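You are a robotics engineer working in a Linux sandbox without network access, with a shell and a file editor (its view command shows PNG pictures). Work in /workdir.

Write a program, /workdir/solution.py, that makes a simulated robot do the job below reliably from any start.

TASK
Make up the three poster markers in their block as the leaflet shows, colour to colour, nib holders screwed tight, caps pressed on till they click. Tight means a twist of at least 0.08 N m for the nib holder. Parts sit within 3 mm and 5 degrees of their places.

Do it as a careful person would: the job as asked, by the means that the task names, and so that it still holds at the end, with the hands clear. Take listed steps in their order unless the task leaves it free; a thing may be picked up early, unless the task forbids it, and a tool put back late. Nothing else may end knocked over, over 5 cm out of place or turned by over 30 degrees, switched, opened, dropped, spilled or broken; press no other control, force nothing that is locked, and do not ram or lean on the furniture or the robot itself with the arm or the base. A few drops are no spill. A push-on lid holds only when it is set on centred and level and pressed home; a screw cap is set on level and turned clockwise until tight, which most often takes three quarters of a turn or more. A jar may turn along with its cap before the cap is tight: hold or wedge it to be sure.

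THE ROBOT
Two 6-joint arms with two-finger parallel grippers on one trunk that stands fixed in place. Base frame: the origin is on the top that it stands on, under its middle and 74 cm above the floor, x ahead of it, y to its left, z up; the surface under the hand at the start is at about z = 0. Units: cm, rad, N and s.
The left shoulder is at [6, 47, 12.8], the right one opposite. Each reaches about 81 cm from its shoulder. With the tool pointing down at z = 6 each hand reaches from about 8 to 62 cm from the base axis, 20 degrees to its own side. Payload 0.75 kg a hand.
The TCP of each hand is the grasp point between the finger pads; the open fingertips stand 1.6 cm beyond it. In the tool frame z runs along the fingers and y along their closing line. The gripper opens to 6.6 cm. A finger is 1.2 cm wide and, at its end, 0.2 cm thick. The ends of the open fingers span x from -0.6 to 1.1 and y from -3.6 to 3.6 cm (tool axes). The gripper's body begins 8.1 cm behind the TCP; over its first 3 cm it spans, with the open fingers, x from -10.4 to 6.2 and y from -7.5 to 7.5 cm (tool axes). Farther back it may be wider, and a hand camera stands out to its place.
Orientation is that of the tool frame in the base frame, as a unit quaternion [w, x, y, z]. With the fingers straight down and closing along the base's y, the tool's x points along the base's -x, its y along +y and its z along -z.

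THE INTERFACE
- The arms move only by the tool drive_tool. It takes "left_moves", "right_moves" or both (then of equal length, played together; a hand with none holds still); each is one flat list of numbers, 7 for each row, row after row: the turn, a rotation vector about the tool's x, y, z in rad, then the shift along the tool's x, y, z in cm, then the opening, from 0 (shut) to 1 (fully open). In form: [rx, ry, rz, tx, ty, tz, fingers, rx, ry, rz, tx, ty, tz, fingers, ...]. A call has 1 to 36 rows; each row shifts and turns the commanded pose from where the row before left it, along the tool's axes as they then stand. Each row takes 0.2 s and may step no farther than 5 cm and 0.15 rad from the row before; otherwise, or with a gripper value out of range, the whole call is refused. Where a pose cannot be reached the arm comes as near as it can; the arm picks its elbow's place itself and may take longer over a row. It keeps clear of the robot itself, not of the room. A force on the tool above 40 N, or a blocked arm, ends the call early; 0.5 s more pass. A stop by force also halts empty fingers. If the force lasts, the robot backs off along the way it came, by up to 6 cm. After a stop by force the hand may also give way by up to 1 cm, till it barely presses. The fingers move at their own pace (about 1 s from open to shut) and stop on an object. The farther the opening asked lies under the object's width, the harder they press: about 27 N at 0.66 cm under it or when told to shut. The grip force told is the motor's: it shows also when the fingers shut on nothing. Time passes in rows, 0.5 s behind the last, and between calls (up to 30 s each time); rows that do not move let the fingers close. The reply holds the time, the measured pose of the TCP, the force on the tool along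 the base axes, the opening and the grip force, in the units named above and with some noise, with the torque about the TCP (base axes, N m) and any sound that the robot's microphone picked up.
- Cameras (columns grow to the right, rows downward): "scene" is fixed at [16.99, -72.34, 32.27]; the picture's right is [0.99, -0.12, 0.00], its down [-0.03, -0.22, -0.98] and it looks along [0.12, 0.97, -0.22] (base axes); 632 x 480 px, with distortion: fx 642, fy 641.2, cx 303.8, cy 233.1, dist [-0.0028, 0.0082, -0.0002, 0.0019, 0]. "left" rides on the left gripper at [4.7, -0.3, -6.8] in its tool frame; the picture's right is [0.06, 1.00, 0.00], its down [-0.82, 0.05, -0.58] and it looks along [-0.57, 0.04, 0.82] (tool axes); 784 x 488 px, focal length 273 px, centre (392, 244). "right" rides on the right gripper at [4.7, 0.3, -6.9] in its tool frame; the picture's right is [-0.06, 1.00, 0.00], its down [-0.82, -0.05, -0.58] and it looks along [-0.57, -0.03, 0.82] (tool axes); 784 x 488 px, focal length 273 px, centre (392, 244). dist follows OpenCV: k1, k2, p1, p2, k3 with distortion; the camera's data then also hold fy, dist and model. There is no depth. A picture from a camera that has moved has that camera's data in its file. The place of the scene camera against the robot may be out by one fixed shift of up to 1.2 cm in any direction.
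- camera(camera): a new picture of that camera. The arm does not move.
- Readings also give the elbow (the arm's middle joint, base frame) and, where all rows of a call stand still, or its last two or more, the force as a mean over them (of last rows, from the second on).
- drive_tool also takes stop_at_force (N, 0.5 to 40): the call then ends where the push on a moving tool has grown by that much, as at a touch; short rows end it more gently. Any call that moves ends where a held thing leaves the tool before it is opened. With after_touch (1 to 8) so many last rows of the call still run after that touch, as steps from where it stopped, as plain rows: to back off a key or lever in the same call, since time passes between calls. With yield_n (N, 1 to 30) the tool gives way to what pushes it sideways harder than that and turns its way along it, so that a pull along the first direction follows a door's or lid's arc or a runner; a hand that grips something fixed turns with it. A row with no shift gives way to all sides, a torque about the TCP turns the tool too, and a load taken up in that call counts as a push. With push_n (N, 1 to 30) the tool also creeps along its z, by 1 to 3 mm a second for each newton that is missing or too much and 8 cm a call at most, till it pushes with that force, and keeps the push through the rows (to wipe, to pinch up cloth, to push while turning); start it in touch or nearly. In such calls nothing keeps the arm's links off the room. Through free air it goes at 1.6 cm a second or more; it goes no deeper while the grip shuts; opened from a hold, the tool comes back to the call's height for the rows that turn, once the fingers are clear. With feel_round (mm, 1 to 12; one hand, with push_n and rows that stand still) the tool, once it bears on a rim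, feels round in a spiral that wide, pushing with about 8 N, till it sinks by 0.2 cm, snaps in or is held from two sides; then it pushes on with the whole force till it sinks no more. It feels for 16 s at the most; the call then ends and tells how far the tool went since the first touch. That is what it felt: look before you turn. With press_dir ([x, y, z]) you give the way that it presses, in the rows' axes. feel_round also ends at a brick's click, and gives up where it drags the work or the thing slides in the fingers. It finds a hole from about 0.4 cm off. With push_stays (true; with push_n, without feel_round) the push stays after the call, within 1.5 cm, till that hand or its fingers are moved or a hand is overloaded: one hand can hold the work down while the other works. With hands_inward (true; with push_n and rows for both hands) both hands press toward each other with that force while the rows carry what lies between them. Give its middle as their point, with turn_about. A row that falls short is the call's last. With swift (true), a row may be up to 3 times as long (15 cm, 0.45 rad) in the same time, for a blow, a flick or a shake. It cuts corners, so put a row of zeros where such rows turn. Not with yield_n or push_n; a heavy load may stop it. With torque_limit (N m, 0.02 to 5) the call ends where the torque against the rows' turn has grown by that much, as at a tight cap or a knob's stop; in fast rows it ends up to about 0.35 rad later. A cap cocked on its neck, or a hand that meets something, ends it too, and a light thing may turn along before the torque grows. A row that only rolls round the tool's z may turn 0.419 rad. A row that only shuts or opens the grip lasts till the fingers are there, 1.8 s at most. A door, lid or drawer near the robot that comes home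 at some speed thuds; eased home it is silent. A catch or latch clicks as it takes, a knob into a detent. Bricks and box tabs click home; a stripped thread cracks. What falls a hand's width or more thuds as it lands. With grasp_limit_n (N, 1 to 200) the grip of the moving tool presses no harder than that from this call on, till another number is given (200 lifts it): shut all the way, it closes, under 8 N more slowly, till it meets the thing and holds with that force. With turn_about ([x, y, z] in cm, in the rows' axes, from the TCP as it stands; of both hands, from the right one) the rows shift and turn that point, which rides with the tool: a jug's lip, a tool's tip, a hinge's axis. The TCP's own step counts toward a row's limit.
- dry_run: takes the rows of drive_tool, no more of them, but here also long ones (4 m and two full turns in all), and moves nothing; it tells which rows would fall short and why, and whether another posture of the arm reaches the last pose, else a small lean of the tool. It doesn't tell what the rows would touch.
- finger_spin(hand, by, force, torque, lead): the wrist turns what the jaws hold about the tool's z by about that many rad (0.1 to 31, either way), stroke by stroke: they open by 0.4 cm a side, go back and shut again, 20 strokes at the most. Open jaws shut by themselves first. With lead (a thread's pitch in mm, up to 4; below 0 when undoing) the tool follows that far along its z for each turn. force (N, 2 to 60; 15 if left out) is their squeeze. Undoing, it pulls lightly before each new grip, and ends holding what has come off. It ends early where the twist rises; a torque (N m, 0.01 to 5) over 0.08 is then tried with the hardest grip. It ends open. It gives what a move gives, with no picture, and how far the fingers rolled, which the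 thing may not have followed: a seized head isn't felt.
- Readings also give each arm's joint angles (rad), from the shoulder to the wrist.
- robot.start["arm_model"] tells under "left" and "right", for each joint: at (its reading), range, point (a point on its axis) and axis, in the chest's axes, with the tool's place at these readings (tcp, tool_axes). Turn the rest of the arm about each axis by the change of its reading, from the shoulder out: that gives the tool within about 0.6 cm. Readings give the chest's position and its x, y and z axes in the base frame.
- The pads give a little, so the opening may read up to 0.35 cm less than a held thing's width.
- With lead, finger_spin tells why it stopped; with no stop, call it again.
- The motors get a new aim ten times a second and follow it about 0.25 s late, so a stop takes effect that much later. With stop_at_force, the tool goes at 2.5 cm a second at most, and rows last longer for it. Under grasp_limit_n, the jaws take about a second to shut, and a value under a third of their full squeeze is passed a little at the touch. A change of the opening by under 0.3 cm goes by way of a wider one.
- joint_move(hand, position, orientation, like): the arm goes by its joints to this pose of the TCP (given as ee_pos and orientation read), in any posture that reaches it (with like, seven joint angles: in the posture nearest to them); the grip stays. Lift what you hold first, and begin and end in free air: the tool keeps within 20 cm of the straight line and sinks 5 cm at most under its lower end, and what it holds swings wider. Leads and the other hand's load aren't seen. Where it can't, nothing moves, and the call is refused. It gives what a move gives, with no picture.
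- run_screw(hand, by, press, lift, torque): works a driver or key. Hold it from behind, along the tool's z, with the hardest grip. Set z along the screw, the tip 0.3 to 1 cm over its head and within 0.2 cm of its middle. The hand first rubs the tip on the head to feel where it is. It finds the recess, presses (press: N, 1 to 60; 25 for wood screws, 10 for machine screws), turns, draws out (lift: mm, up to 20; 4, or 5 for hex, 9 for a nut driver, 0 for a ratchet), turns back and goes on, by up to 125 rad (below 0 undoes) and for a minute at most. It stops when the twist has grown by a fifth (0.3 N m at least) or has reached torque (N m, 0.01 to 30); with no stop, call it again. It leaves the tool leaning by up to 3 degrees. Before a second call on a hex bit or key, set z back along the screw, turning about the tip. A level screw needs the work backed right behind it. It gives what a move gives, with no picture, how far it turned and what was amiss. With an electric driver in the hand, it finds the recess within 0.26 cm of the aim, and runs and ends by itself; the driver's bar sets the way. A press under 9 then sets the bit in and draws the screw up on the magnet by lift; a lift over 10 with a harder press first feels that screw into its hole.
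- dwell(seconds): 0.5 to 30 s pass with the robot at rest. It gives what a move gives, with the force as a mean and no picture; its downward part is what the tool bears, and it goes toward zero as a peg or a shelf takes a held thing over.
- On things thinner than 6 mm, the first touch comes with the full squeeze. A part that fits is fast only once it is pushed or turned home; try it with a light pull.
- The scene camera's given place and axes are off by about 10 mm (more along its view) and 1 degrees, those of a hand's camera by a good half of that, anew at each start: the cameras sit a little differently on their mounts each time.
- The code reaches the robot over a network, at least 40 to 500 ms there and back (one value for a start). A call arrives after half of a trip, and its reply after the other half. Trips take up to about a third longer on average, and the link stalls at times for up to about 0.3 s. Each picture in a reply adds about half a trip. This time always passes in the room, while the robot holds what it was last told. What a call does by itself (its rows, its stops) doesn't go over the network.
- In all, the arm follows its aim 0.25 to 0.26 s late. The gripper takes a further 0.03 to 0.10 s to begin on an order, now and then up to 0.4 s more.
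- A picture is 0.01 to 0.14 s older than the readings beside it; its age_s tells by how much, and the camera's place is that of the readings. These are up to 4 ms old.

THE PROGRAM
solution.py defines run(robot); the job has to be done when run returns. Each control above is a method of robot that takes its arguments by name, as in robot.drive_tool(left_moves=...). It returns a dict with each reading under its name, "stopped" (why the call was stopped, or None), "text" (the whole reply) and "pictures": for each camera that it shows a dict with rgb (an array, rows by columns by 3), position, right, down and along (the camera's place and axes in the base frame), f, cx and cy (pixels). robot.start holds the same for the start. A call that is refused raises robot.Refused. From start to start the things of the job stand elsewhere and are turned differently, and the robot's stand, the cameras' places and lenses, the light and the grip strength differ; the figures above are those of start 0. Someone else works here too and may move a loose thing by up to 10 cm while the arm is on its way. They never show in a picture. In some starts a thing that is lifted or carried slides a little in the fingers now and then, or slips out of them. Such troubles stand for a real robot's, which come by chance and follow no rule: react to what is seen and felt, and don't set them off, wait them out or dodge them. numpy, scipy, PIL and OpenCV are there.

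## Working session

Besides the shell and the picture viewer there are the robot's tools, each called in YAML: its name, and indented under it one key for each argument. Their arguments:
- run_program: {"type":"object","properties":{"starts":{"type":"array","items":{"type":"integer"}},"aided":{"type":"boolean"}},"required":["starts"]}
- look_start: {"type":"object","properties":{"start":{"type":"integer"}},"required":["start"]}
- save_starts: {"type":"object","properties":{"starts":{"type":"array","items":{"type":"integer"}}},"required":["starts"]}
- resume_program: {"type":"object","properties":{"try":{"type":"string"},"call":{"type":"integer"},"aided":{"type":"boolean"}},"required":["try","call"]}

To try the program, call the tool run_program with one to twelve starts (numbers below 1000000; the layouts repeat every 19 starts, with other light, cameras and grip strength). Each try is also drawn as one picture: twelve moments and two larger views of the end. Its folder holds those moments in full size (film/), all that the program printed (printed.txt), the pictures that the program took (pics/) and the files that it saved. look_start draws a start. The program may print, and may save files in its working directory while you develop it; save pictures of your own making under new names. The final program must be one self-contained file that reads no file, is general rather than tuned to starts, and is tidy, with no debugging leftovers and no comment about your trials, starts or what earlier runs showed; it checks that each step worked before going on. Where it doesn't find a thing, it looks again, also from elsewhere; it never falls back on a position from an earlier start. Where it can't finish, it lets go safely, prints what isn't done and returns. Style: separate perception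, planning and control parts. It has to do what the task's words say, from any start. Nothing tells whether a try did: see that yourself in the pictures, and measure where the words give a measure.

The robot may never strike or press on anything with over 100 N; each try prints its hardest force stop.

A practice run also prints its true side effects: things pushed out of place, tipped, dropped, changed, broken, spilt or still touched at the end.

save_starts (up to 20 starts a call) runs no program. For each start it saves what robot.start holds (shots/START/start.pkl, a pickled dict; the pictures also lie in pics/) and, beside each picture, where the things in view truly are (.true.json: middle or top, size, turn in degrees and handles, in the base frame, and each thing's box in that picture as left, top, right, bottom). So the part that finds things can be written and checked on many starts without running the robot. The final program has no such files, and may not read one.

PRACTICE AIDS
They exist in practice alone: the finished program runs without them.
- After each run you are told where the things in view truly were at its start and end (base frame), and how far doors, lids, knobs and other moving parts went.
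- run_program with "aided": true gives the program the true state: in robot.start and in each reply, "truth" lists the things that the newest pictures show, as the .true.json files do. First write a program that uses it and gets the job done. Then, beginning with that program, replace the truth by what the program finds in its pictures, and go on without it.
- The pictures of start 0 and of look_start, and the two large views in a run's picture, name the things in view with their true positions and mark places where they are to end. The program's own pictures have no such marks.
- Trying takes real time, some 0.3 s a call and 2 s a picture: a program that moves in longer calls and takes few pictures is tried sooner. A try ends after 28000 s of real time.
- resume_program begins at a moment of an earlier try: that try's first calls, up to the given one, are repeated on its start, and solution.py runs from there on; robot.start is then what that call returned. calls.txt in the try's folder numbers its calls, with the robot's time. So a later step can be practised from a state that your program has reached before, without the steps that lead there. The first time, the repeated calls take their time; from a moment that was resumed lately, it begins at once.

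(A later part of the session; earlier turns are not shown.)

```bash
cd /workdir && cat build.sh py && wc -l src/* exp/* && cat src/a_geometry.py
```

```text
#!/bin/bash
cd /workdir; cat src/[a-z]_*.py "$@" > solution.py
#!/bin/bash
OMP_NUM_THREADS=1 OPENBLAS_NUM_THREADS=1 PYTHONPATH=/workdir:/workdir/exp:$PYTHONPATH exec python3 "$@"
   149 src/a_geometry.py
   225 src/b_vision.py
   145 src/c_shapes.py
    81 src/d_finding.py
   142 src/g_arm.py
    41 exp/base.py
    42 exp/common.py
    41 exp/e1.py
    22 exp/e2.py
    37 exp/e3.py
    29 exp/e4.py
    17 exp/e5.py
  2517 exp/f1.pkl
    57 exp/f1.py
    98 exp/f1.txt
    31 exp/f2.py
    35 exp/f3.py
    77 exp/f4.py
   390 exp/f5.pkl
    39 exp/f5.py
     9 exp/s3.py
     9 exp/s4.py
  4233 total
import cv2
import numpy as np
from scipy.spatial.transform import Rotation

# ======================================================================
# Geometry: poses are 4 x 4 matrices, lengths are cm, angles are rad
# ======================================================================

X, Y, Z = np.eye(3)
DEG = np.pi / 180


def unit(v):
    v = np.asarray(v, float)
    return v / np.maximum(np.linalg.norm(v, axis=-1, keepdims=True), 1e-12)


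def norm(v):
    return float(np.linalg.norm(v))


def rot(vector):
    return cv2.Rodrigues(np.asarray(vector, float))[0]


def rotvec(matrix):
    return Rotation.from_matrix(matrix[:3, :3]).as_rotvec()


def pose(position=(0, 0, 0), rotation=None):
    t = np.eye(4)
    t[:3, 3] = position
    if rotation is not None:
        t[:3, :3] = rotation[:3, :3]
    return t


def inv(t):
    return pose(-t[:3, :3].T @ t[:3, 3], t[:3, :3].T)


def apply(t, points):
    return np.asarray(points, float) @ t[:3, :3].T + t[:3, 3]


def twist(x):
    """The pose for six numbers: a shift, then a rotation vector."""
    return pose(x[:3], rot(x[3:6]))


def untwist(t):
    return np.r_[t[:3, 3], rotvec(t)]


def shifted(t, shift):
    return pose(t[:3, 3] + shift, t)


def turned(t, vector, about):
    """The pose t, turned by a rotation vector about a point."""
    r = rot(vector)
    return pose(about + r @ (t[:3, 3] - about), r @ t[:3, :3])


def between(a, b, share):
    return pose(a[:3, 3] + share * (b[:3, 3] - a[:3, 3]),
                a[:3, :3] @ rot(share * rotvec(a[:3, :3].T @ b[:3, :3])))


def align(a, b):
    """The shortest rotation vector that takes direction a to direction b."""
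    axis = np.cross(unit(a), unit(b))
    if norm(axis) < 1e-9 and np.dot(a, b) < 0:
        return np.pi * unit(np.cross(a, X if abs(unit(a)[0]) < 0.9 else Y))
    return unit(axis) * np.arctan2(norm(axis), np.dot(unit(a), unit(b)))


def angle(a, b):
    return norm(align(a, b))


def wrap(a, period=2 * np.pi):
    return (a + period / 2) % period - period / 2


def heading(v):
    return float(np.arctan2(v[1], v[0]))


def gauss_newton(residuals, x, rounds=4, step=1e-4):
    """Least squares; returns the solution and its information matrix."""
    x = np.array(x, float)
    for _ in range(rounds):
        r = residuals(x)
        jac = np.stack([(residuals(x + step * e) - r) / step for e in np.eye(len(x))], 1)
        info = jac.T @ jac
        dx = np.linalg.solve(info + 1e-9 * np.eye(len(x)), -jac.T @ r)
        x += dx
        if np.abs(dx).max() < 1e-5:
            break
    return x, info


class Chain:
    """Kinematics of one arm, from the robot's own description of it."""

    def __init__(self, model, chest):
        self.used = [i for i, axis in enumerate(model["axis"]) if norm(axis) > 0.5]
        self.zero = np.array(model["at"])[self.used]
        self.low, self.high = np.array(model["range"])[self.used].T
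        self.points = np.array(model["point"])[self.used] + chest
        self.axes = unit(np.array(model["axis"])[self.used])
        u, _, v = np.linalg.svd(np.array(model["tool_axes"]).T)
        self.tool = pose(np.array(model["tcp"]) + chest, u @ v)
        self.shoulder = self.points[1]

    def frames(self, q):
        """The tool's pose, and a point and the direction of each joint's axis."""
        t, points, axes = np.eye(4), [], []
        for point, axis, turn in zip(self.points, self.axes, q - self.zero):
            points.append(t[:3, :3] @ point + t[:3, 3])
            axes.append(t[:3, :3] @ axis)
            r = rot(axis * turn)
            t = t @ pose(point - r @ point, r)
        return t @ self.tool, np.array(points), np.array(axes)

    def forward(self, q):
        return self.frames(q)[0]

    def jacobian(self, q):
        t, points, axes = self.frames(q)
        return t, np.vstack([np.cross(axes, t[:3, 3] - points).T, axes.T])

    def inverse(self, goal, q):
        """The joint angles near q that give the goal, or None."""
        q = np.array(q, float)
        scale = np.array([1, 1, 1, 20, 20, 20.0])
        for _ in range(40):
            t, jac = self.jacobian(q)
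            error = scale * np.r_[goal[:3, 3] - t[:3, 3], rotvec(goal[:3, :3] @ t[:3, :3].T)]
            if norm(error) < 1e-3:
                return q
            jac = scale[:, None] * jac
            dq = np.linalg.solve(jac.T @ jac + 0.02 * np.eye(6), jac.T @ error)
            q += dq * min(1.0, 0.35 / np.abs(dq).max())
        return None

    def margin(self, q):
        return float(min((q - self.low).min(), (self.high - q).min()))
```

```bash
cd /workdir && cat src/b_vision.py src/c_shapes.py
```

```text
# ======================================================================
# Perception: pictures, colours and the fitting of outlines to edges
# ======================================================================

COLOURS = ("red", "green", "blue")
GAMMA = 2.2


def ramp(x, low, high):
    return np.clip((x - low) / (high - low), 0, 1)


class View:
    """One picture with its camera's pose (columns: right, down, along)."""

    def __init__(self, picture, camera, balance=(1.0, 1.0, 1.0)):
        self.image = picture["rgb"].astype(np.float32) * np.float32(balance)
        self.height, self.width = self.image.shape[:2]
        self.focal = np.array([picture["f"], picture.get("fy", picture["f"])], float)
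        self.centre = np.array([picture["cx"], picture["cy"]], float) - 0.5
        self.camera = camera
        self.hidden = np.zeros((self.height, self.width), bool)
        self.maps = {}

    def pixels(self, local):
        return self.focal * local[..., :2] / np.maximum(local[..., 2:], 0.3) + self.centre

    def project(self, points):
        return self.pixels(apply(inv(self.camera), points))

    def rays(self, uv):
        xy = (np.asarray(uv, float) - self.centre) / self.focal
        return unit(np.concatenate([xy, np.ones_like(xy[..., :1])], -1)) @ self.camera[:3, :3].T

    def on_level(self, uv, z):
        rays, eye = self.rays(uv), self.camera[:3, 3]
        return eye + rays * (z - eye[2]) / np.minimum(rays[..., 2:], -1e-3)

    def inside(self, uv, border=2):
        return ((uv[..., 0] > border) & (uv[..., 0] < self.width - 1 - border)
                & (uv[..., 1] > border) & (uv[..., 1] < self.height - 1 - border))

    def lookup(self, layer, uv):
        uv = np.rint(uv).astype(int)
        return layer[np.clip(uv[..., 1], 0, self.height - 1), np.clip(uv[..., 0], 0, self.width - 1)]

    def cover(self, hulls, frame, margin=3):
        """The pixels behind convex pieces that are given in some frame."""
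        mask = np.zeros((self.height, self.width), np.uint8)
        local = inv(self.camera) @ frame
        for hull in hulls:
            seen = apply(local, hull)
            if seen[:, 2].max() > 0.5:
                corners = cv2.convexHull(np.int32(np.clip(self.pixels(seen), -9000, 9000)))
                cv2.fillConvexPoly(mask, corners, 1)
                cv2.polylines(mask, [corners], True, 1, 2 * margin + 1)
        return mask > 0

    def blobs(self, mask, smallest):
        """The pixels of each connected region, as arrays of (column, row)."""
        count, labels, stats, _ = cv2.connectedComponentsWithStats(mask.astype(np.uint8))
        found = []
        for k in range(1, count):
            x, y, w, h, area = stats[k]
            if area >= smallest:
                found.append(np.argwhere(labels[y:y + h, x:x + w] == k)[:, ::-1] + [x, y])
        return found

    def layer(self, name):
        """How much each pixel looks like the named material, from 0 to 1."""
        if not self.maps:
            self.maps["log"] = np.log(cv2.GaussianBlur(self.image, (0, 0), 0.7) + 8)
        if name not in self.maps:
            r, g, b = cv2.split(self.maps["log"])
            if name == "red":
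                value = ramp(r - g - 0.5 * np.abs(g - b), 0.3, 0.65)
            elif name == "green":
                value = ramp(g - r, 0.1, 0.45) * ramp(g - b, 0.0, 0.2)
            elif name == "blue":
                value = ramp(b - r, 0.25, 0.6) * ramp(b - g, 0.1, 0.35)
            elif name == "tint":
                value = np.max([self.layer(colour) for colour in COLOURS], 0)
            elif name == "white":
                spread = np.maximum(np.maximum(r, g), b) - np.minimum(np.minimum(r, g), b)
                value = ramp(spread, 0.4, 0.2) * ramp(g, 3.85, 4.2)
            else:
                value = g / 0.5 if name == "light" else -g / 0.5
            self.maps[name] = value.astype(np.float32)
        return self.maps[name]

    def edges(self, uv, normals, material, reach):
        """Seeks along each outward normal for where the material ends.

        Returns the distances in pixels and a weight for each, 0 where there is no edge.
        """
        steps = np.arange(-reach - 3.5, reach + 3.6, 0.5)
        line = uv[:, None] + steps[None, :, None] * normals[:, None]
        along = normals[:, None, ::-1] * [1.0, -1.0]

        def sample(layer):
            grids = [(line + k * along).astype(np.float32) for k in (-1.2, 0, 1.2)]
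            return sum(cv2.remap(layer, g, None, cv2.INTER_LINEAR, borderMode=cv2.BORDER_REPLICATE)
                       for g in grids) / 3

        share, colour = sample(self.layer(material)), sample(self.image)
        drop = (share[:, :-8] + share[:, 1:-7] - share[:, 7:-1] - share[:, 8:]) / 2
        change = np.linalg.norm(colour[:, 2:-6] - colour[:, 6:-2], axis=2)
        middle = steps[4:-4]
        score = np.minimum(drop, 1) * np.sqrt(change) * np.exp(-0.5 * (middle / (reach + 0.5)) ** 2)
        score[:, :3] = score[:, -3:] = -1
        rows, best = np.arange(len(uv)), score.argmax(1)
        window = colour[rows[:, None], np.clip(best[:, None] + np.arange(-2, 11), 0, len(steps) - 1)]
        contrast = window[:, 1:4].mean(1) - window[:, -4:-1].mean(1)
        light = (window / 100) ** GAMMA
        level = np.einsum("nkc,nc->nk", light, unit(light[:, 1:4].mean(1) - light[:, -4:-1].mean(1)))
        slope = level[:, :-2] - level[:, 2:]
        slope = np.maximum(slope - 0.4 * slope.max(1, keepdims=True), 0) + 1e-9
        offset = middle[best] + slope @ np.arange(-2.5, 2.6, 0.5) / slope.sum(1)
        found = uv + offset[:, None] * normals
        weight = ramp(drop[rows, best], 0.2, 0.5) * ramp(np.linalg.norm(contrast, axis=1), 8, 30)
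        return offset, weight * self.inside(found, 3) * self.inside(uv, 3)


class Outline:
    """Points on the edges of a model, with the material on their inner side."""

    def __init__(self):
        self.parts = []

    def add(self, points, tangents, outward, material, weight=1.0):
        points = np.atleast_2d(points)
        if len(points):
            self.parts.append((points, np.broadcast_to(tangents, points.shape),
                               np.broadcast_to(outward, points.shape), material, weight))
        return self

    def line(self, a, b, outward, material, count=8, weight=1.0, trim=0.1):
        a, b = np.asarray(a, float), np.asarray(b, float)
        share = np.linspace(trim, 1 - trim, count)[:, None]
        return self.add(a + share * (b - a), unit(b - a), outward, material, weight)

    def rectangle(self, centre, size, material, count=6, weight=1.0, trim=0.15):
        for u, v, a, b in ((X, Y, size[0], size[1]), (Y, X, size[1], size[0])):
            for side in (-1, 1):
                mid = centre + side * u * a / 2
                self.line(mid - v * b / 2, mid + v * b / 2, side * u, material,
                          max(3, round(count * b / max(size))), weight, trim)
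        return self


class Matches:
    """The edges found in one view for the outline of one model."""

    def __init__(self, view, outline, local, reach, hidden=None):
        points, normals, targets, weights = [], [], [], []
        by_material = {}
        for part in outline.parts:
            by_material.setdefault(part[3], []).append(part)
        for material, parts in by_material.items():
            p, tangent, outward = (np.vstack([part[k] for part in parts]) for k in range(3))
            w = np.concatenate([np.full(len(part[0]), part[4]) for part in parts])
            seen = apply(local, p)
            uv = view.pixels(seen)
            n = unit(view.pixels(apply(local, p + 0.01 * tangent)) - uv)[:, ::-1] * [1, -1]
            n *= np.sign(np.sum(n * (view.pixels(apply(local, p + 0.01 * outward)) - uv), 1))[:, None]
            keep = view.inside(uv, 4) & (seen[:, 2] > 1.5)
            if hidden is not None:
                keep &= ~view.lookup(hidden, uv)
            if not keep.any():
                continue
            offset, weight = view.edges(uv[keep], n[keep], material, reach)
            points.append(p[keep])
            normals.append(n[keep])
            targets.append(uv[keep] + offset[:, None] * n[keep])
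            weights.append(weight * w[keep])
        self.view = view
        self.points = np.vstack(points + [np.zeros((0, 3))])
        self.normals = np.vstack(normals + [np.zeros((0, 2))])
        self.targets = np.vstack(targets + [np.zeros((0, 2))])
        self.weights = np.concatenate(weights + [np.zeros(0)])

    def errors(self, local):
        return np.sum((self.view.pixels(apply(local, self.points)) - self.targets) * self.normals, 1)

    def trust(self, local, scale):
        return self.weights / (1 + (self.errors(local) / scale) ** 2) ** 2

    def support(self, local):
        """The share of the outline that lies on edges, and how many points that is."""
        good = float(np.sum(np.minimum(self.weights * 2, 1) * (np.abs(self.errors(local)) < 1.2)))
        return good / max(len(self.points), 1), good


class Fit:
    """Moves a model till its outline lies on the edges in one or more views.

    sights holds (view, hidden pixels or None); place(x) gives the model's pose in the views'
    frame; shape(eye, k) gives its outline for view k; spread is how far x may stray from zero.
    """

    def __init__(self, sights, place, shape, spread, reaches=(8, 5, 3, 2), x=None):
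        spread = np.asarray(spread, float)
        eyes = [inv(view.camera) for view, _ in sights]
        x = np.zeros(len(spread)) if x is None else np.array(x, float)

        def match(reach):
            locals_ = [eye @ place(x) for eye in eyes]
            return [Matches(view, shape(inv(local)[:3, 3], k), local, reach, hidden)
                    for k, ((view, hidden), local) in enumerate(zip(sights, locals_))]

        def residuals(y):
            at = place(y)
            return np.concatenate([w * m.errors(eye @ at) for w, m, eye in zip(weights, matches, eyes)] + [y / spread])

        for reach in reaches:
            matches = match(reach)
            for scale in (reach, reach / 2.5):
                weights = [np.sqrt(m.trust(eye @ place(x), scale)) / max(reach / 3, 0.6) for m, eye in zip(matches, eyes)]
                x, self.info = gauss_newton(residuals, x, 2)
        self.x, self.pose, self.matches = x, place(x), matches
        self.sigma = np.sqrt(np.diag(np.linalg.inv(self.info)))
        self.count = sum(m.support(eye @ self.pose)[1] for m, eye in zip(matches, eyes))
        self.share = self.count / max(sum(len(m.points) for m in matches), 1)


# ======================================================================
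# Perception: the shapes of the parts and of the fingers
# ======================================================================

BLOCK_SIZE = np.array([20.0, 8.0, 3.4])
SOCKET_PITCH, SOCKET_WIDTH, SOCKET_FLOOR = 6.2, 2.34, 0.6
TAG_Y, TAG_SIZE = -2.71, (2.81, 1.41)
FULL_OPENING = 6.6


def box_corners(low, high):
    return np.array([[x, y, z] for x in (low[0], high[0]) for y in (low[1], high[1])
                     for z in (low[2], high[2])], float)


def tag_centre(slot):
    return np.array([slot * SOCKET_PITCH, TAG_Y, BLOCK_SIZE[2] + 0.04])


def block_outline(empty=(-1, 0, 1)):
    outline = Outline().rectangle(BLOCK_SIZE[2] * Z, BLOCK_SIZE[:2], "white", 20, 0.6, 0.04)
    for slot in (-1, 0, 1):
        outline.rectangle(tag_centre(slot), TAG_SIZE, "tint", 7)
        if slot in empty:
            outline.rectangle(np.array([slot * SOCKET_PITCH, 0, BLOCK_SIZE[2]]), (SOCKET_WIDTH,) * 2, "dark")
    return outline


def finger_outline(width):
    """The three straight edges that each finger shows to its camera, in the tool frame."""
    outline = Outline()
    for side in (-1, 1):
        def at(x, y, z):
            return np.array([x, side * (width / 2 + y), z])
        outline.line(at(-0.096, -0.014, 1.6), at(-1.935, 0.509, -3.507), -side * Y, "dark", 24, trim=0.04)
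        outline.line(at(-0.096, -0.014, 1.6), at(0.906, -0.014, 1.604), -side * Y, "dark", 6, trim=0.2)
        outline.line(at(0.906, 0.165, 1.604), at(1.573, 1.63, -1.694), X, "dark", 20, trim=0.05)
    return outline


def finger_hulls(width):
    """Convex pieces that together cover the fingers, in the tool frame."""
    tip = [[-0.1, 0, 1.6], [0.9, 0, 1.6], [0.9, 0.2, 1.6], [-0.1, 0.2, 1.6], [1.6, 0.3, -1.7], [1.6, 1.65, -1.7],
           [-1.95, 0.5, -3.5], [-1.95, 2.2, -3.5]]
    bow = [[1.6, 0.3, -1.7], [1.6, 1.65, -1.7], [-1.95, 0.5, -3.5], [-2.3, 0.6, -5.2], [-2.3, 2.6, -5.2],
           [2.0, 0.5, -3.2], [2.0, 2.3, -3.2], [2.7, 0.6, -4.3], [2.7, 2.4, -4.3], [2.7, 0.7, -5.4], [2.7, 2.6, -5.4]]
    return [(np.array(piece) + width / 2 * Y) * [1, side, 1] for piece in (tip, bow) for side in (-1, 1)]


class Turned:
    """A solid of revolution: (radius, height, material of the face that follows) from the bottom up."""

    def __init__(self, profile):
        self.profile = profile
        self.r, self.z = np.array([p[:2] for p in profile], float).T
        self.height, self.radius = self.z.max(), self.r.max()

    def hulls(self):
        ring = np.linspace(0, 2 * np.pi, 16, endpoint=False)
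        rings = [np.c_[r * np.cos(ring), r * np.sin(ring), np.full(16, z)] for r, z in zip(self.r, self.z)]
        return [np.vstack(pair) for pair in zip(rings, rings[1:])]

    def in_sight(self, points, eye):
        probes = points[:, None] + unit(eye - points)[:, None] * np.geomspace(0.12, 9, 22)[None, :, None]
        limit = np.interp(probes[..., 2], self.z + 1e-6 * np.arange(len(self.z)), self.r, left=-1, right=-1)
        return ~(np.hypot(probes[..., 0], probes[..., 1]) < limit - 0.02).any(1)

    def outline(self, eye, colour, outline=None):
        """Adds the edges that an eye at this place in the solid's frame can see."""
        outline = outline or Outline()
        ring = np.linspace(0, 2 * np.pi, 28, endpoint=False) + heading(eye)
        radial = np.c_[np.cos(ring), np.sin(ring), 0 * ring]
        slopes = unit(np.c_[np.diff(self.r), np.diff(self.z)])
        materials = [colour if p[2] == "colour" else p[2] for p in self.profile[:-1]]

        def facing(face, points):
            normals = slopes[face, 1] * radial - slopes[face, 0] * Z
            return np.sum(normals * unit(eye - points), 1)

        def add(points, tangents, outward, material, keep):
            keep = keep & self.in_sight(points, eye)
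            if material:
                outline.add(points[keep], tangents[keep], outward[keep], material)

        for k in range(1, len(self.r) - 1):
            points, tangents = self.r[k] * radial + self.z[k] * Z, np.cross(Z, radial)
            below, above = facing(k - 1, points), facing(k, points)
            up, down = (s * (slopes[j, 0] * radial + slopes[j, 1] * Z) for s, j in ((1, k - 1), (-1, k)))
            if slopes[k - 1, 0] * slopes[k, 1] - slopes[k - 1, 1] * slopes[k, 0] > 0:
                add(points, tangents, up, materials[k - 1], (below > 0.1) & (above < 0))
                add(points, tangents, down, materials[k], (above > 0.1) & (below < 0))
            if materials[k - 1] != materials[k] and colour in materials[k - 1:k + 1]:
                add(points, tangents, up if materials[k - 1] == colour else down, colour, (below > 0.1) & (above > 0.1))
        for k, (dr, dz) in enumerate(slopes):
            length = np.hypot(self.r[k + 1] - self.r[k], self.z[k + 1] - self.z[k])
            cosine = (dz * self.r[k] + dr * (eye[2] - self.z[k])) / max(dz * np.hypot(*eye[:2]), 1e-9)
            if length < 0.25 or abs(cosine) > 0.98:
                continue
            count = int(np.clip(length / 0.25, 2, 24))
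            share = (np.arange(count)[:, None] + 0.5) / count
            for turn in heading(eye) + np.arccos(cosine) * np.array([-1, 1]):
                out = np.array([np.cos(turn), np.sin(turn), 0])
                along = np.tile(dr * out + dz * Z, (count, 1))
                add(self.r[k] * out + self.z[k] * Z + share * length * along, along,
                    np.tile(dz * out - dr * Z, (count, 1)), materials[k], np.ones(count, bool))
        return outline


class Barrel:
    """A square tube with rounded edges and a threaded neck on top."""

    def __init__(self, half, rounding, shoulder, neck):
        self.half, self.rounding, self.shoulder, self.neck = half, rounding, shoulder, neck
        self.height, self.radius = neck.height, half

    def hulls(self):
        return [box_corners((-self.half, -self.half, 0), (self.half, self.half, self.shoulder))] + self.neck.hulls()

    def outline(self, eye, colour, outline=None):
        outline = outline or Outline()
        middle = self.shoulder / 2 * Z
        core = np.array([self.half, self.half, self.shoulder / 2]) - self.rounding
        for k in range(3):
            along, u, v = np.roll(np.eye(3), -k, 0)
            for a, b in ((-1, -1), (-1, 1), (1, -1), (1, 1)):
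                point = middle + (a * u + b * v) * core
                normal = unit(np.cross(along, eye - point))
                normal *= np.sign(normal @ (a * u + b * v))
                if a * (normal @ u) >= 0 and b * (normal @ v) >= 0:
                    point = point + self.rounding * normal
                    outline.line(point - along * core, point + along * core, normal, colour,
                                 26 if k == 2 else 7, trim=0.02 if k == 2 else 0.05)
        if eye[2] > self.shoulder:
            self.neck.outline(eye, colour, outline)
        return outline


BARREL = Barrel(1.1, 0.25, 9.2, Turned([(0.85, 9.2, "white"), (0.85, 10.2, "white"), (0, 10.2, None)]))
CARTRIDGE = Turned([(0, 0, "colour"), (0.65, 0, "colour"), (0.65, 10.0, "white"), (0.65, 11.5, "white"), (0, 11.5, None)])
NIB_HOLDER = Turned([(0, 0, "colour"), (1.2, 0, "colour"), (1.2, 3.0, "colour"), (0.8, 3.0, "white"), (0.8, 3.8, "white"),
                     (0.4, 4.3, "colour"), (0.3, 5.3, "colour"), (0, 5.3, None)])
CAP = Turned([(0, 0, "colour"), (1.125, 0, "colour"), (1.125, 3.2, "colour"), (0, 3.2, None)])
SHAPES = {"barrel": BARREL, "cartridge": CARTRIDGE, "nib holder": NIB_HOLDER, "cap": CAP}
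```

```bash
cd /workdir && cat src/d_finding.py src/g_arm.py exp/common.py exp/e5.py dev.py
```

```text
# ======================================================================
# Perception: finding the fingers, the block and the parts in pictures
# ======================================================================

def level_pose(x, y, yaw=0.0, z=0.0):
    return pose((x, y, z), rot(yaw * Z))


def fit_mount(pictures, given, near=None):
    """The camera's true pose on the tool, from (picture, finger opening) pairs."""
    sights = [(View(picture, np.eye(4)), None) for picture, _ in pictures]
    outlines = [finger_outline(width) for _, width in pictures]

    def attempt(x, reaches):
        return Fit(sights, lambda y: inv(given @ twist(y)), lambda eye, k: outlines[k],
                   [0.5, 0.5, 1.2, 0.012, 0.012, 0.012], reaches, x)

    best = None if near is None else attempt(untwist(inv(given) @ near), (4, 2))
    for shift in [(0, 0, 0)] + [(a, b, c) for c in (0, -1.2, 1.2) for a in (0, -0.6, 0.6) for b in (0.6, -0.6, 0)]:
        if best is not None and best.share > 0.88:
            break
        fit = attempt(np.r_[shift, 0, 0, 0], (24, 16, 10, 6, 3, 2))
        best = fit if best is None or fit.share > best.share else best
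    return inv(best.pose), best.share


def fit_block(view, guess, hidden, empty=(-1, 0, 1), reaches=(9, 6, 4, 2, 2)):
    """The block's pose with all six freedoms, or None if too little of it shows."""
    outline = block_outline(empty)
    fit = Fit([(view, hidden)], lambda x: guess @ twist(x), lambda eye, k: outline,
              [3, 3, 3, 0.15, 0.15, 0.15], reaches)
    upright = angle(fit.pose[:3, 2], Z) < 12 * DEG and abs(fit.pose[2, 3]) < 4.5
    return fit if upright and fit.count > 40 and fit.share > 0.65 else None


def find_tags(view, hidden):
    """Coloured patches of about a tag's size that lie on white."""
    tags = []
    for colour in COLOURS:
        for blob in view.blobs((view.layer(colour) > 0.5) & ~hidden, 14):
            centre = blob.mean(0)
            size = cv2.minAreaRect(np.float32(view.on_level(blob, BLOCK_SIZE[2])[:, :2]))[1]
            rim = cv2.convexHull(np.int32(blob))[:, 0] - centre
            rim = centre + rim + 3.5 * unit(rim)
            if 1.5 < max(size) < 4.4 and 0.6 < min(size) < 2.4 and view.lookup(view.layer("white"), rim).mean() > 0.45:
                tags.append((colour, centre))
    return tags


def find_block(view, hidden, empty=(-1, 0, 1), cover=None):
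    """Searches the whole picture for the block; cover(pose) gives the pixels that its markers hide."""
    tags, eye, best = find_tags(view, hidden), view.camera[:3, 3], None
    for i, (colour_a, a) in enumerate(tags):
        for colour_b, b in tags[:i]:
            pa, pb = view.on_level(a, BLOCK_SIZE[2]), view.on_level(b, BLOCK_SIZE[2])
            for slot_a, slot_b in ((-1, 0), (0, 1), (0, -1), (1, 0), (-1, 1), (1, -1)):
                scale = SOCKET_PITCH * abs(slot_b - slot_a) / max(norm(pb - pa), 1e-6)
                if colour_a == colour_b or not 0.78 < scale < 1.28:
                    continue
                rotation = rot(Z * heading((pb - pa) * (slot_b - slot_a)))
                guess = pose(eye + scale * (pa - eye) - rotation @ tag_centre(slot_a), rotation)
                fit = fit_block(view, guess, hidden | cover(guess) if cover else hidden, empty)
                if fit and (best is None or fit.count > best.count):
                    best = fit
                if best and best.share > 0.85 and best.count > 120:
                    return best
    return best


def read_tags(view, block, hidden):
    """The colour of each tag that shows, by slot."""
    seen = {}
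    for slot in (-1, 0, 1):
        uv = view.project(apply(block, tag_centre(slot) + np.outer(np.linspace(-0.9, 0.9, 7), X)))
        uv = uv[view.inside(uv) & ~view.lookup(hidden, uv)]
        for colour in COLOURS:
            if len(uv) >= 4 and view.lookup(view.layer(colour), uv).mean() > 0.7:
                seen[slot] = colour
    return seen


# ======================================================================
# Control: one arm
# ======================================================================

JOINT_PLAY = np.array([0.17, 1.0, 0.42, 0.18, 0.3, 0.22]) * DEG
ROW_SHIFT, ROW_TURN, MAX_ROWS = 4.9, 0.147, 36


def read_pose(reply, side):
    w, x, y, z = reply[side + "_orientation"]
    return pose(reply[side + "_ee_pos"], Rotation.from_quat([x, y, z, w]).as_matrix())


def camera_pose(picture):
    u, _, v = np.linalg.svd(np.stack([picture["right"], picture["down"], picture["along"]], 1))
    return pose(picture["position"], u @ v)


class Arm:
    """Drives one arm in true coordinates.

    The joints read off by fixed offsets and lag their aim by some play. The offsets come from
    the calibration; the play, and the aim that the robot holds, are learnt from every move.
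    """

    def __init__(self, robot, side):
        start = robot.start
        self.robot, self.side = robot, side
        self.chain = Chain(start["arm_model"][side], np.array(start["chest position"]))
        self.offsets, self.play = np.zeros(6), JOINT_PLAY.copy()
        self.read(start)
        self.aim = self.reading.copy()
        self.opening = float(np.clip(self.width / FULL_OPENING, 0, 1))
        self.given_mount = inv(read_pose(start, side)) @ camera_pose(start["pictures"][side])
        self.mount = self.given_mount

    def read(self, reply):
        """Merges the joint readings with the finer reading of the tool's pose."""
        q = np.array(reply[self.side + "_joint angles"])[self.chain.used]
        tool, jac = self.chain.jacobian(q)
        read = read_pose(reply, self.side)
        weights = 1 / np.array([0.02, 0.02, 0.02, 0.0008, 0.0008, 0.0008])
        jac = weights[:, None] * jac
        error = weights * np.r_[read[:3, 3] - tool[:3, 3], rotvec(read @ inv(tool))]
        self.reading = q + np.linalg.solve(jac.T @ jac + np.eye(6) / 0.0006 ** 2, jac.T @ error)
        self.width = reply[self.side + "_gripper_width"]
        self.force = np.array(reply[self.side + "_wrist_force"])
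        self.reply = reply

    @property
    def q(self):
        return self.reading + self.offsets

    @property
    def tool(self):
        return self.chain.forward(self.q)

    def send(self, aims, **options):
        """Plays a list of joint aims, a row each, split up where a row would be too long."""
        rows, steps, last = [], [self.aim], self.chain.forward(self.aim)
        for aim in aims:
            step, first = untwist(inv(last) @ self.chain.forward(aim)), steps[-1]
            count = int(1.05 * max(norm(step[:3]) / ROW_SHIFT, norm(step[3:]) / ROW_TURN)) + 1
            for k in range(1, count + 1):
                steps.append(first + (aim - first) * k / count)
                here = self.chain.forward(steps[-1])
                step, last = untwist(inv(last) @ here), here
                rows.append([float(v) for v in (*step[3:], *step[:3], self.opening)])
        for k in range(0, len(rows), MAX_ROWS):
            chunk = [v for row in rows[k:k + MAX_ROWS] for v in row]
            self.read(self.robot.drive_tool(**{self.side + "_moves": chunk}, **options))
            self.aim = steps[min(k + MAX_ROWS, len(rows))]
            if self.reply["stopped"]:
                self.aim = self.reading.copy()
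                return False
        return True

    def follow(self, path, rest=True, learn=True, **options):
        """Takes the joints along a path of true angles, leading each by its play."""
        path = [q - self.offsets for q in path]
        aims, before, way = [], self.reading, np.zeros(6)
        run = np.zeros(6)
        for q in path:
            step = q - before
            now = np.where(np.abs(step) > 0.01 * DEG, np.sign(step), way)
            run = np.where(now == way, run, 0) + np.abs(step)
            aims.append(q + now * self.play)
            before, way = q, now
        done = self.send(aims + ([aims[-1], aims[-1], path[-1]] if rest else []), **options)
        if done and learn:
            short = path[-1] - self.reading
            moved = run > 0.25 * DEG
            self.aim = self.aim - np.where(moved, 0.5, 0.3) * np.clip(short, -2 * DEG, 2 * DEG)
            self.play = np.clip(self.play + 0.15 * moved * way * short, 0.4 * JOINT_PLAY, 1.8 * JOINT_PLAY)
        return done

    def line(self, goal, step=3.0, turn=0.1, start=None):
        """Joint angles along the straight way to a pose, or None if the arm cannot follow it."""
        q = self.q if start is None else start
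        here, path = self.chain.forward(q), []
        gap = untwist(inv(here) @ goal)
        count = int(max(norm(gap[:3]) / step, norm(gap[3:]) / turn)) + 1
        for k in range(1, count + 1):
            q = self.chain.inverse(between(here, goal, k / count), q)
            if q is None or self.chain.margin(q - self.offsets) < 0.02:
                return None
            path.append(q)
        return path

    def grip(self, width, rows=1, **options):
        self.opening = float(np.clip(width / FULL_OPENING, 0, 1))
        return self.send([self.aim] * rows, **options)

    def picture(self):
        return self.robot.camera(camera=self.side)["pictures"][self.side]


def calibrate(arms, sightings, block):
    """Joint offsets of both arms and the block's pose, from the block as their cameras saw it.

    A sighting is (arm, joint reading, block in the camera's frame, its covariance).
    """
    spread = np.r_[np.tile(np.array([1.5, 0.4, 0.5, 2.5, 2.0, 4.0]) * DEG, 2), 30, 30, 1]
    slack = np.diag([0.08, 0.08, 0.06, 0.003, 0.003, 0.002]) ** 2
    whiten = [np.linalg.inv(np.linalg.cholesky(4 * covariance + slack)) for *_, covariance in sightings]

    def residuals(x):
        place, out = block @ level_pose(*x[12:]), [x / spread]
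        for (arm, reading, local, _), w, t in zip(sightings, whiten, trust):
            k = 6 * arms.index(arm)
            out.append(t * w @ untwist(inv(place) @ arm.chain.forward(reading + x[k:k + 6]) @ arm.mount @ local))
        return np.concatenate(out)

    x, trust = np.r_[arms[0].offsets, arms[1].offsets, 0, 0, 0], np.ones(len(sightings))
    for _ in range(2):
        x, _ = gauss_newton(residuals, x, 3)
        misfit = np.linalg.norm(residuals(x)[15:].reshape(-1, 6), axis=1) / trust
        trust = 1 / np.sqrt(1 + (misfit / 5) ** 2)
    arms[0].offsets, arms[1].offsets = x[:6], x[6:12]
    return block @ level_pose(*x[12:]), misfit

import pickle
np.set_printoptions(precision=2, suppress=True, linewidth=200)
LOG=[]; TXT=open('log.txt','w')
def say(*a): print(*a,file=TXT,flush=True)
DOWN=np.diag([-1.,1,-1])
def tool_pose(p,yaw=0,tilt=0):
    return pose(p,rot(Z*yaw*DEG)@rot(-Y*tilt*DEG)@DOWN)
def go(arm,T,n=1,step=3.0,tol=.1):
    for k in range(n):
        path=arm.line(T,step); assert path is not None,('unreachable',T)
        a0=arm.aim.copy();r0=arm.reading.copy();pl=arm.play.copy()
        arm.follow(path)
        e=arm.tool[:3,3]-T[:3,3]
        LOG.append(dict(kind='move',side=arm.side,path=np.array(path)-arm.offsets,a0=a0,r0=r0,r1=arm.reading.copy(),play=pl))
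        say(arm.side,'go',k,T[:3,3],'err',e,rotvec(arm.tool@inv(T))/DEG,'play',arm.play/DEG,'F',arm.force,arm.reply['stopped'] or '')
        if norm(e)<tol: break
def look(arm,tag=''):
    p=arm.picture(); v=View(p,arm.tool@arm.mount); v.hidden=v.cover(finger_hulls(arm.width),arm.tool); v.picture=p
    LOG.append(dict(kind='pic',tag=tag,cam=arm.side,camera=v.camera,tool=arm.tool,mount=arm.mount,width=arm.width,reading=arm.reading.copy(),offsets=arm.offsets.copy(),tools={a.side:a.tool for a in ARMS}))
    return v
def things(robot,name): return [t for t in robot.start['truth'] if t['name']==name]
def dump(robot,**kw): pickle.dump(dict(log=LOG,start={k:v for k,v in robot.start.items() if k!='pictures'},**kw),open('log.pkl','wb'))
ARMS=[]
def setup(robot):
    L,R=Arm(robot,'left'),Arm(robot,'right'); ARMS[:]=[L,R]
    b=things(robot,'marker block')[0]; B=level_pose(*b['centre'][:2],b['yaw']*DEG); S=[]
    go(R,tool_pose([25,-40,28]))
    for a,sg in((L,1),(R,-1)):
        pics=[(robot.start['pictures'][a.side],robot.start[a.side+'_gripper_width'])]
        a.mount,sh=fit_mount(pics,a.given_mount)
        u=unit((B[:3,3]-a.chain.shoulder)*[1,1,0]); h=heading(u)/DEG
        for d,z,yaw,w in((4,24,0,6.6),(6,20,35,3.0),(7,18,-35,6.6)):
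            a.opening=w/6.6
            go(a,tool_pose(B[:3,3]-u*d+Z*z,h+yaw))
            v=look(a,'cal'); pics.append((v.picture,a.width)); f=find_block(v,v.hidden)
            if f: S.append((a,a.reading.copy(),inv(v.camera)@f.pose,np.linalg.inv(f.info)))
            say('block',f and (f.share,f.count,f.sigma))
        a.mount,sh=fit_mount(pics,a.given_mount,a.mount); say('mount',sh,untwist(inv(a.given_mount)@a.mount))
        go(a,tool_pose([25,40*sg,28]))
    B2,mis=calibrate([L,R],S,B); say('block',B2[:3,3],heading(B2[:3,0])/DEG,'true',b['centre'],b['yaw'],'mis',mis,L.offsets/DEG,R.offsets/DEG)
    return L,R,B2
def run(robot):
    L,R,B=setup(robot)
    def side(a,p,h,dist,z,tilt,tag):
        u=np.array([np.cos(h*DEG),np.sin(h*DEG),0]); T=tool_pose(np.array([p[0],p[1],z])-u*dist,h,tilt)
        go(a,pose(T[:3,3]+Z*(18-z),T)); go(a,T,2); look(a,tag); go(a,pose(T[:3,3]+Z*(18-z),T))
    side(R,[23.2,-9.0],80,2.5,5,40,'nib')
    side(R,[23.2,-9.0],100,0,8,20,'nib')
    side(R,[26.3,-23.6],70,2.5,3.5,35,'cap')
    side(R,[32.7,-10.2],10,3,11,50,'cart')
    go(R,tool_pose([25,-5,25],90,0))
    go(R,tool_pose([25,-5,22],0,0))
    side(L,[25.8,22.0],-84,1.5,5,30,'barrel')
    go(L,tool_pose([25,20,25],-90,55)); look(L,'gripper')
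    go(L,tool_pose([25,15,32],-90,55)); look(L,'gripper')
    go(L,tool_pose([25,25,25],-90,55))
    go(R,tool_pose([25,-5,22],90,0)); look(L,'gripper')
    dump(robot)
import glob,sys,json,pickle
_src=''.join(open(f).read() for f in sorted(glob.glob('/workdir/src/[a-z]_*.py')))
exec(compile(_src,'all.py','exec'))
np.set_printoptions(precision=3, suppress=True, linewidth=200)
def loadpic(p):
    p=p[:-4] if p.endswith('.png') else p
    d=json.load(open(p+'.json')); d={k:(np.array(v) if isinstance(v,list) else v) for k,v in d.items()}
    d['rgb']=cv2.imread(p+'.png')[:,:,::-1].copy(); return d
def campose(d):
    R=np.stack([d['right'],d['down'],d['along']],1); u,_,v=np.linalg.svd(R); return pose(d['position'],u@v)
def qpose(rep,side):
    q=rep[side+'_orientation']; return pose(rep[side+'_ee_pos'],Rotation.from_quat([q[1],q[2],q[3],q[0]]).as_matrix())
def loadrun(run):
    L=pickle.load(open(run+'/log.pkl','rb')); fs=[f for f in sorted(glob.glob(run+'/pics/*.png')) if '/000_' not in f]
    pics=[e for e in L['log'] if e['kind']=='pic']
    for e,f in zip(pics,fs): e['file']=f
    return L['start'],pics,L['log']
from tools import zoom
```

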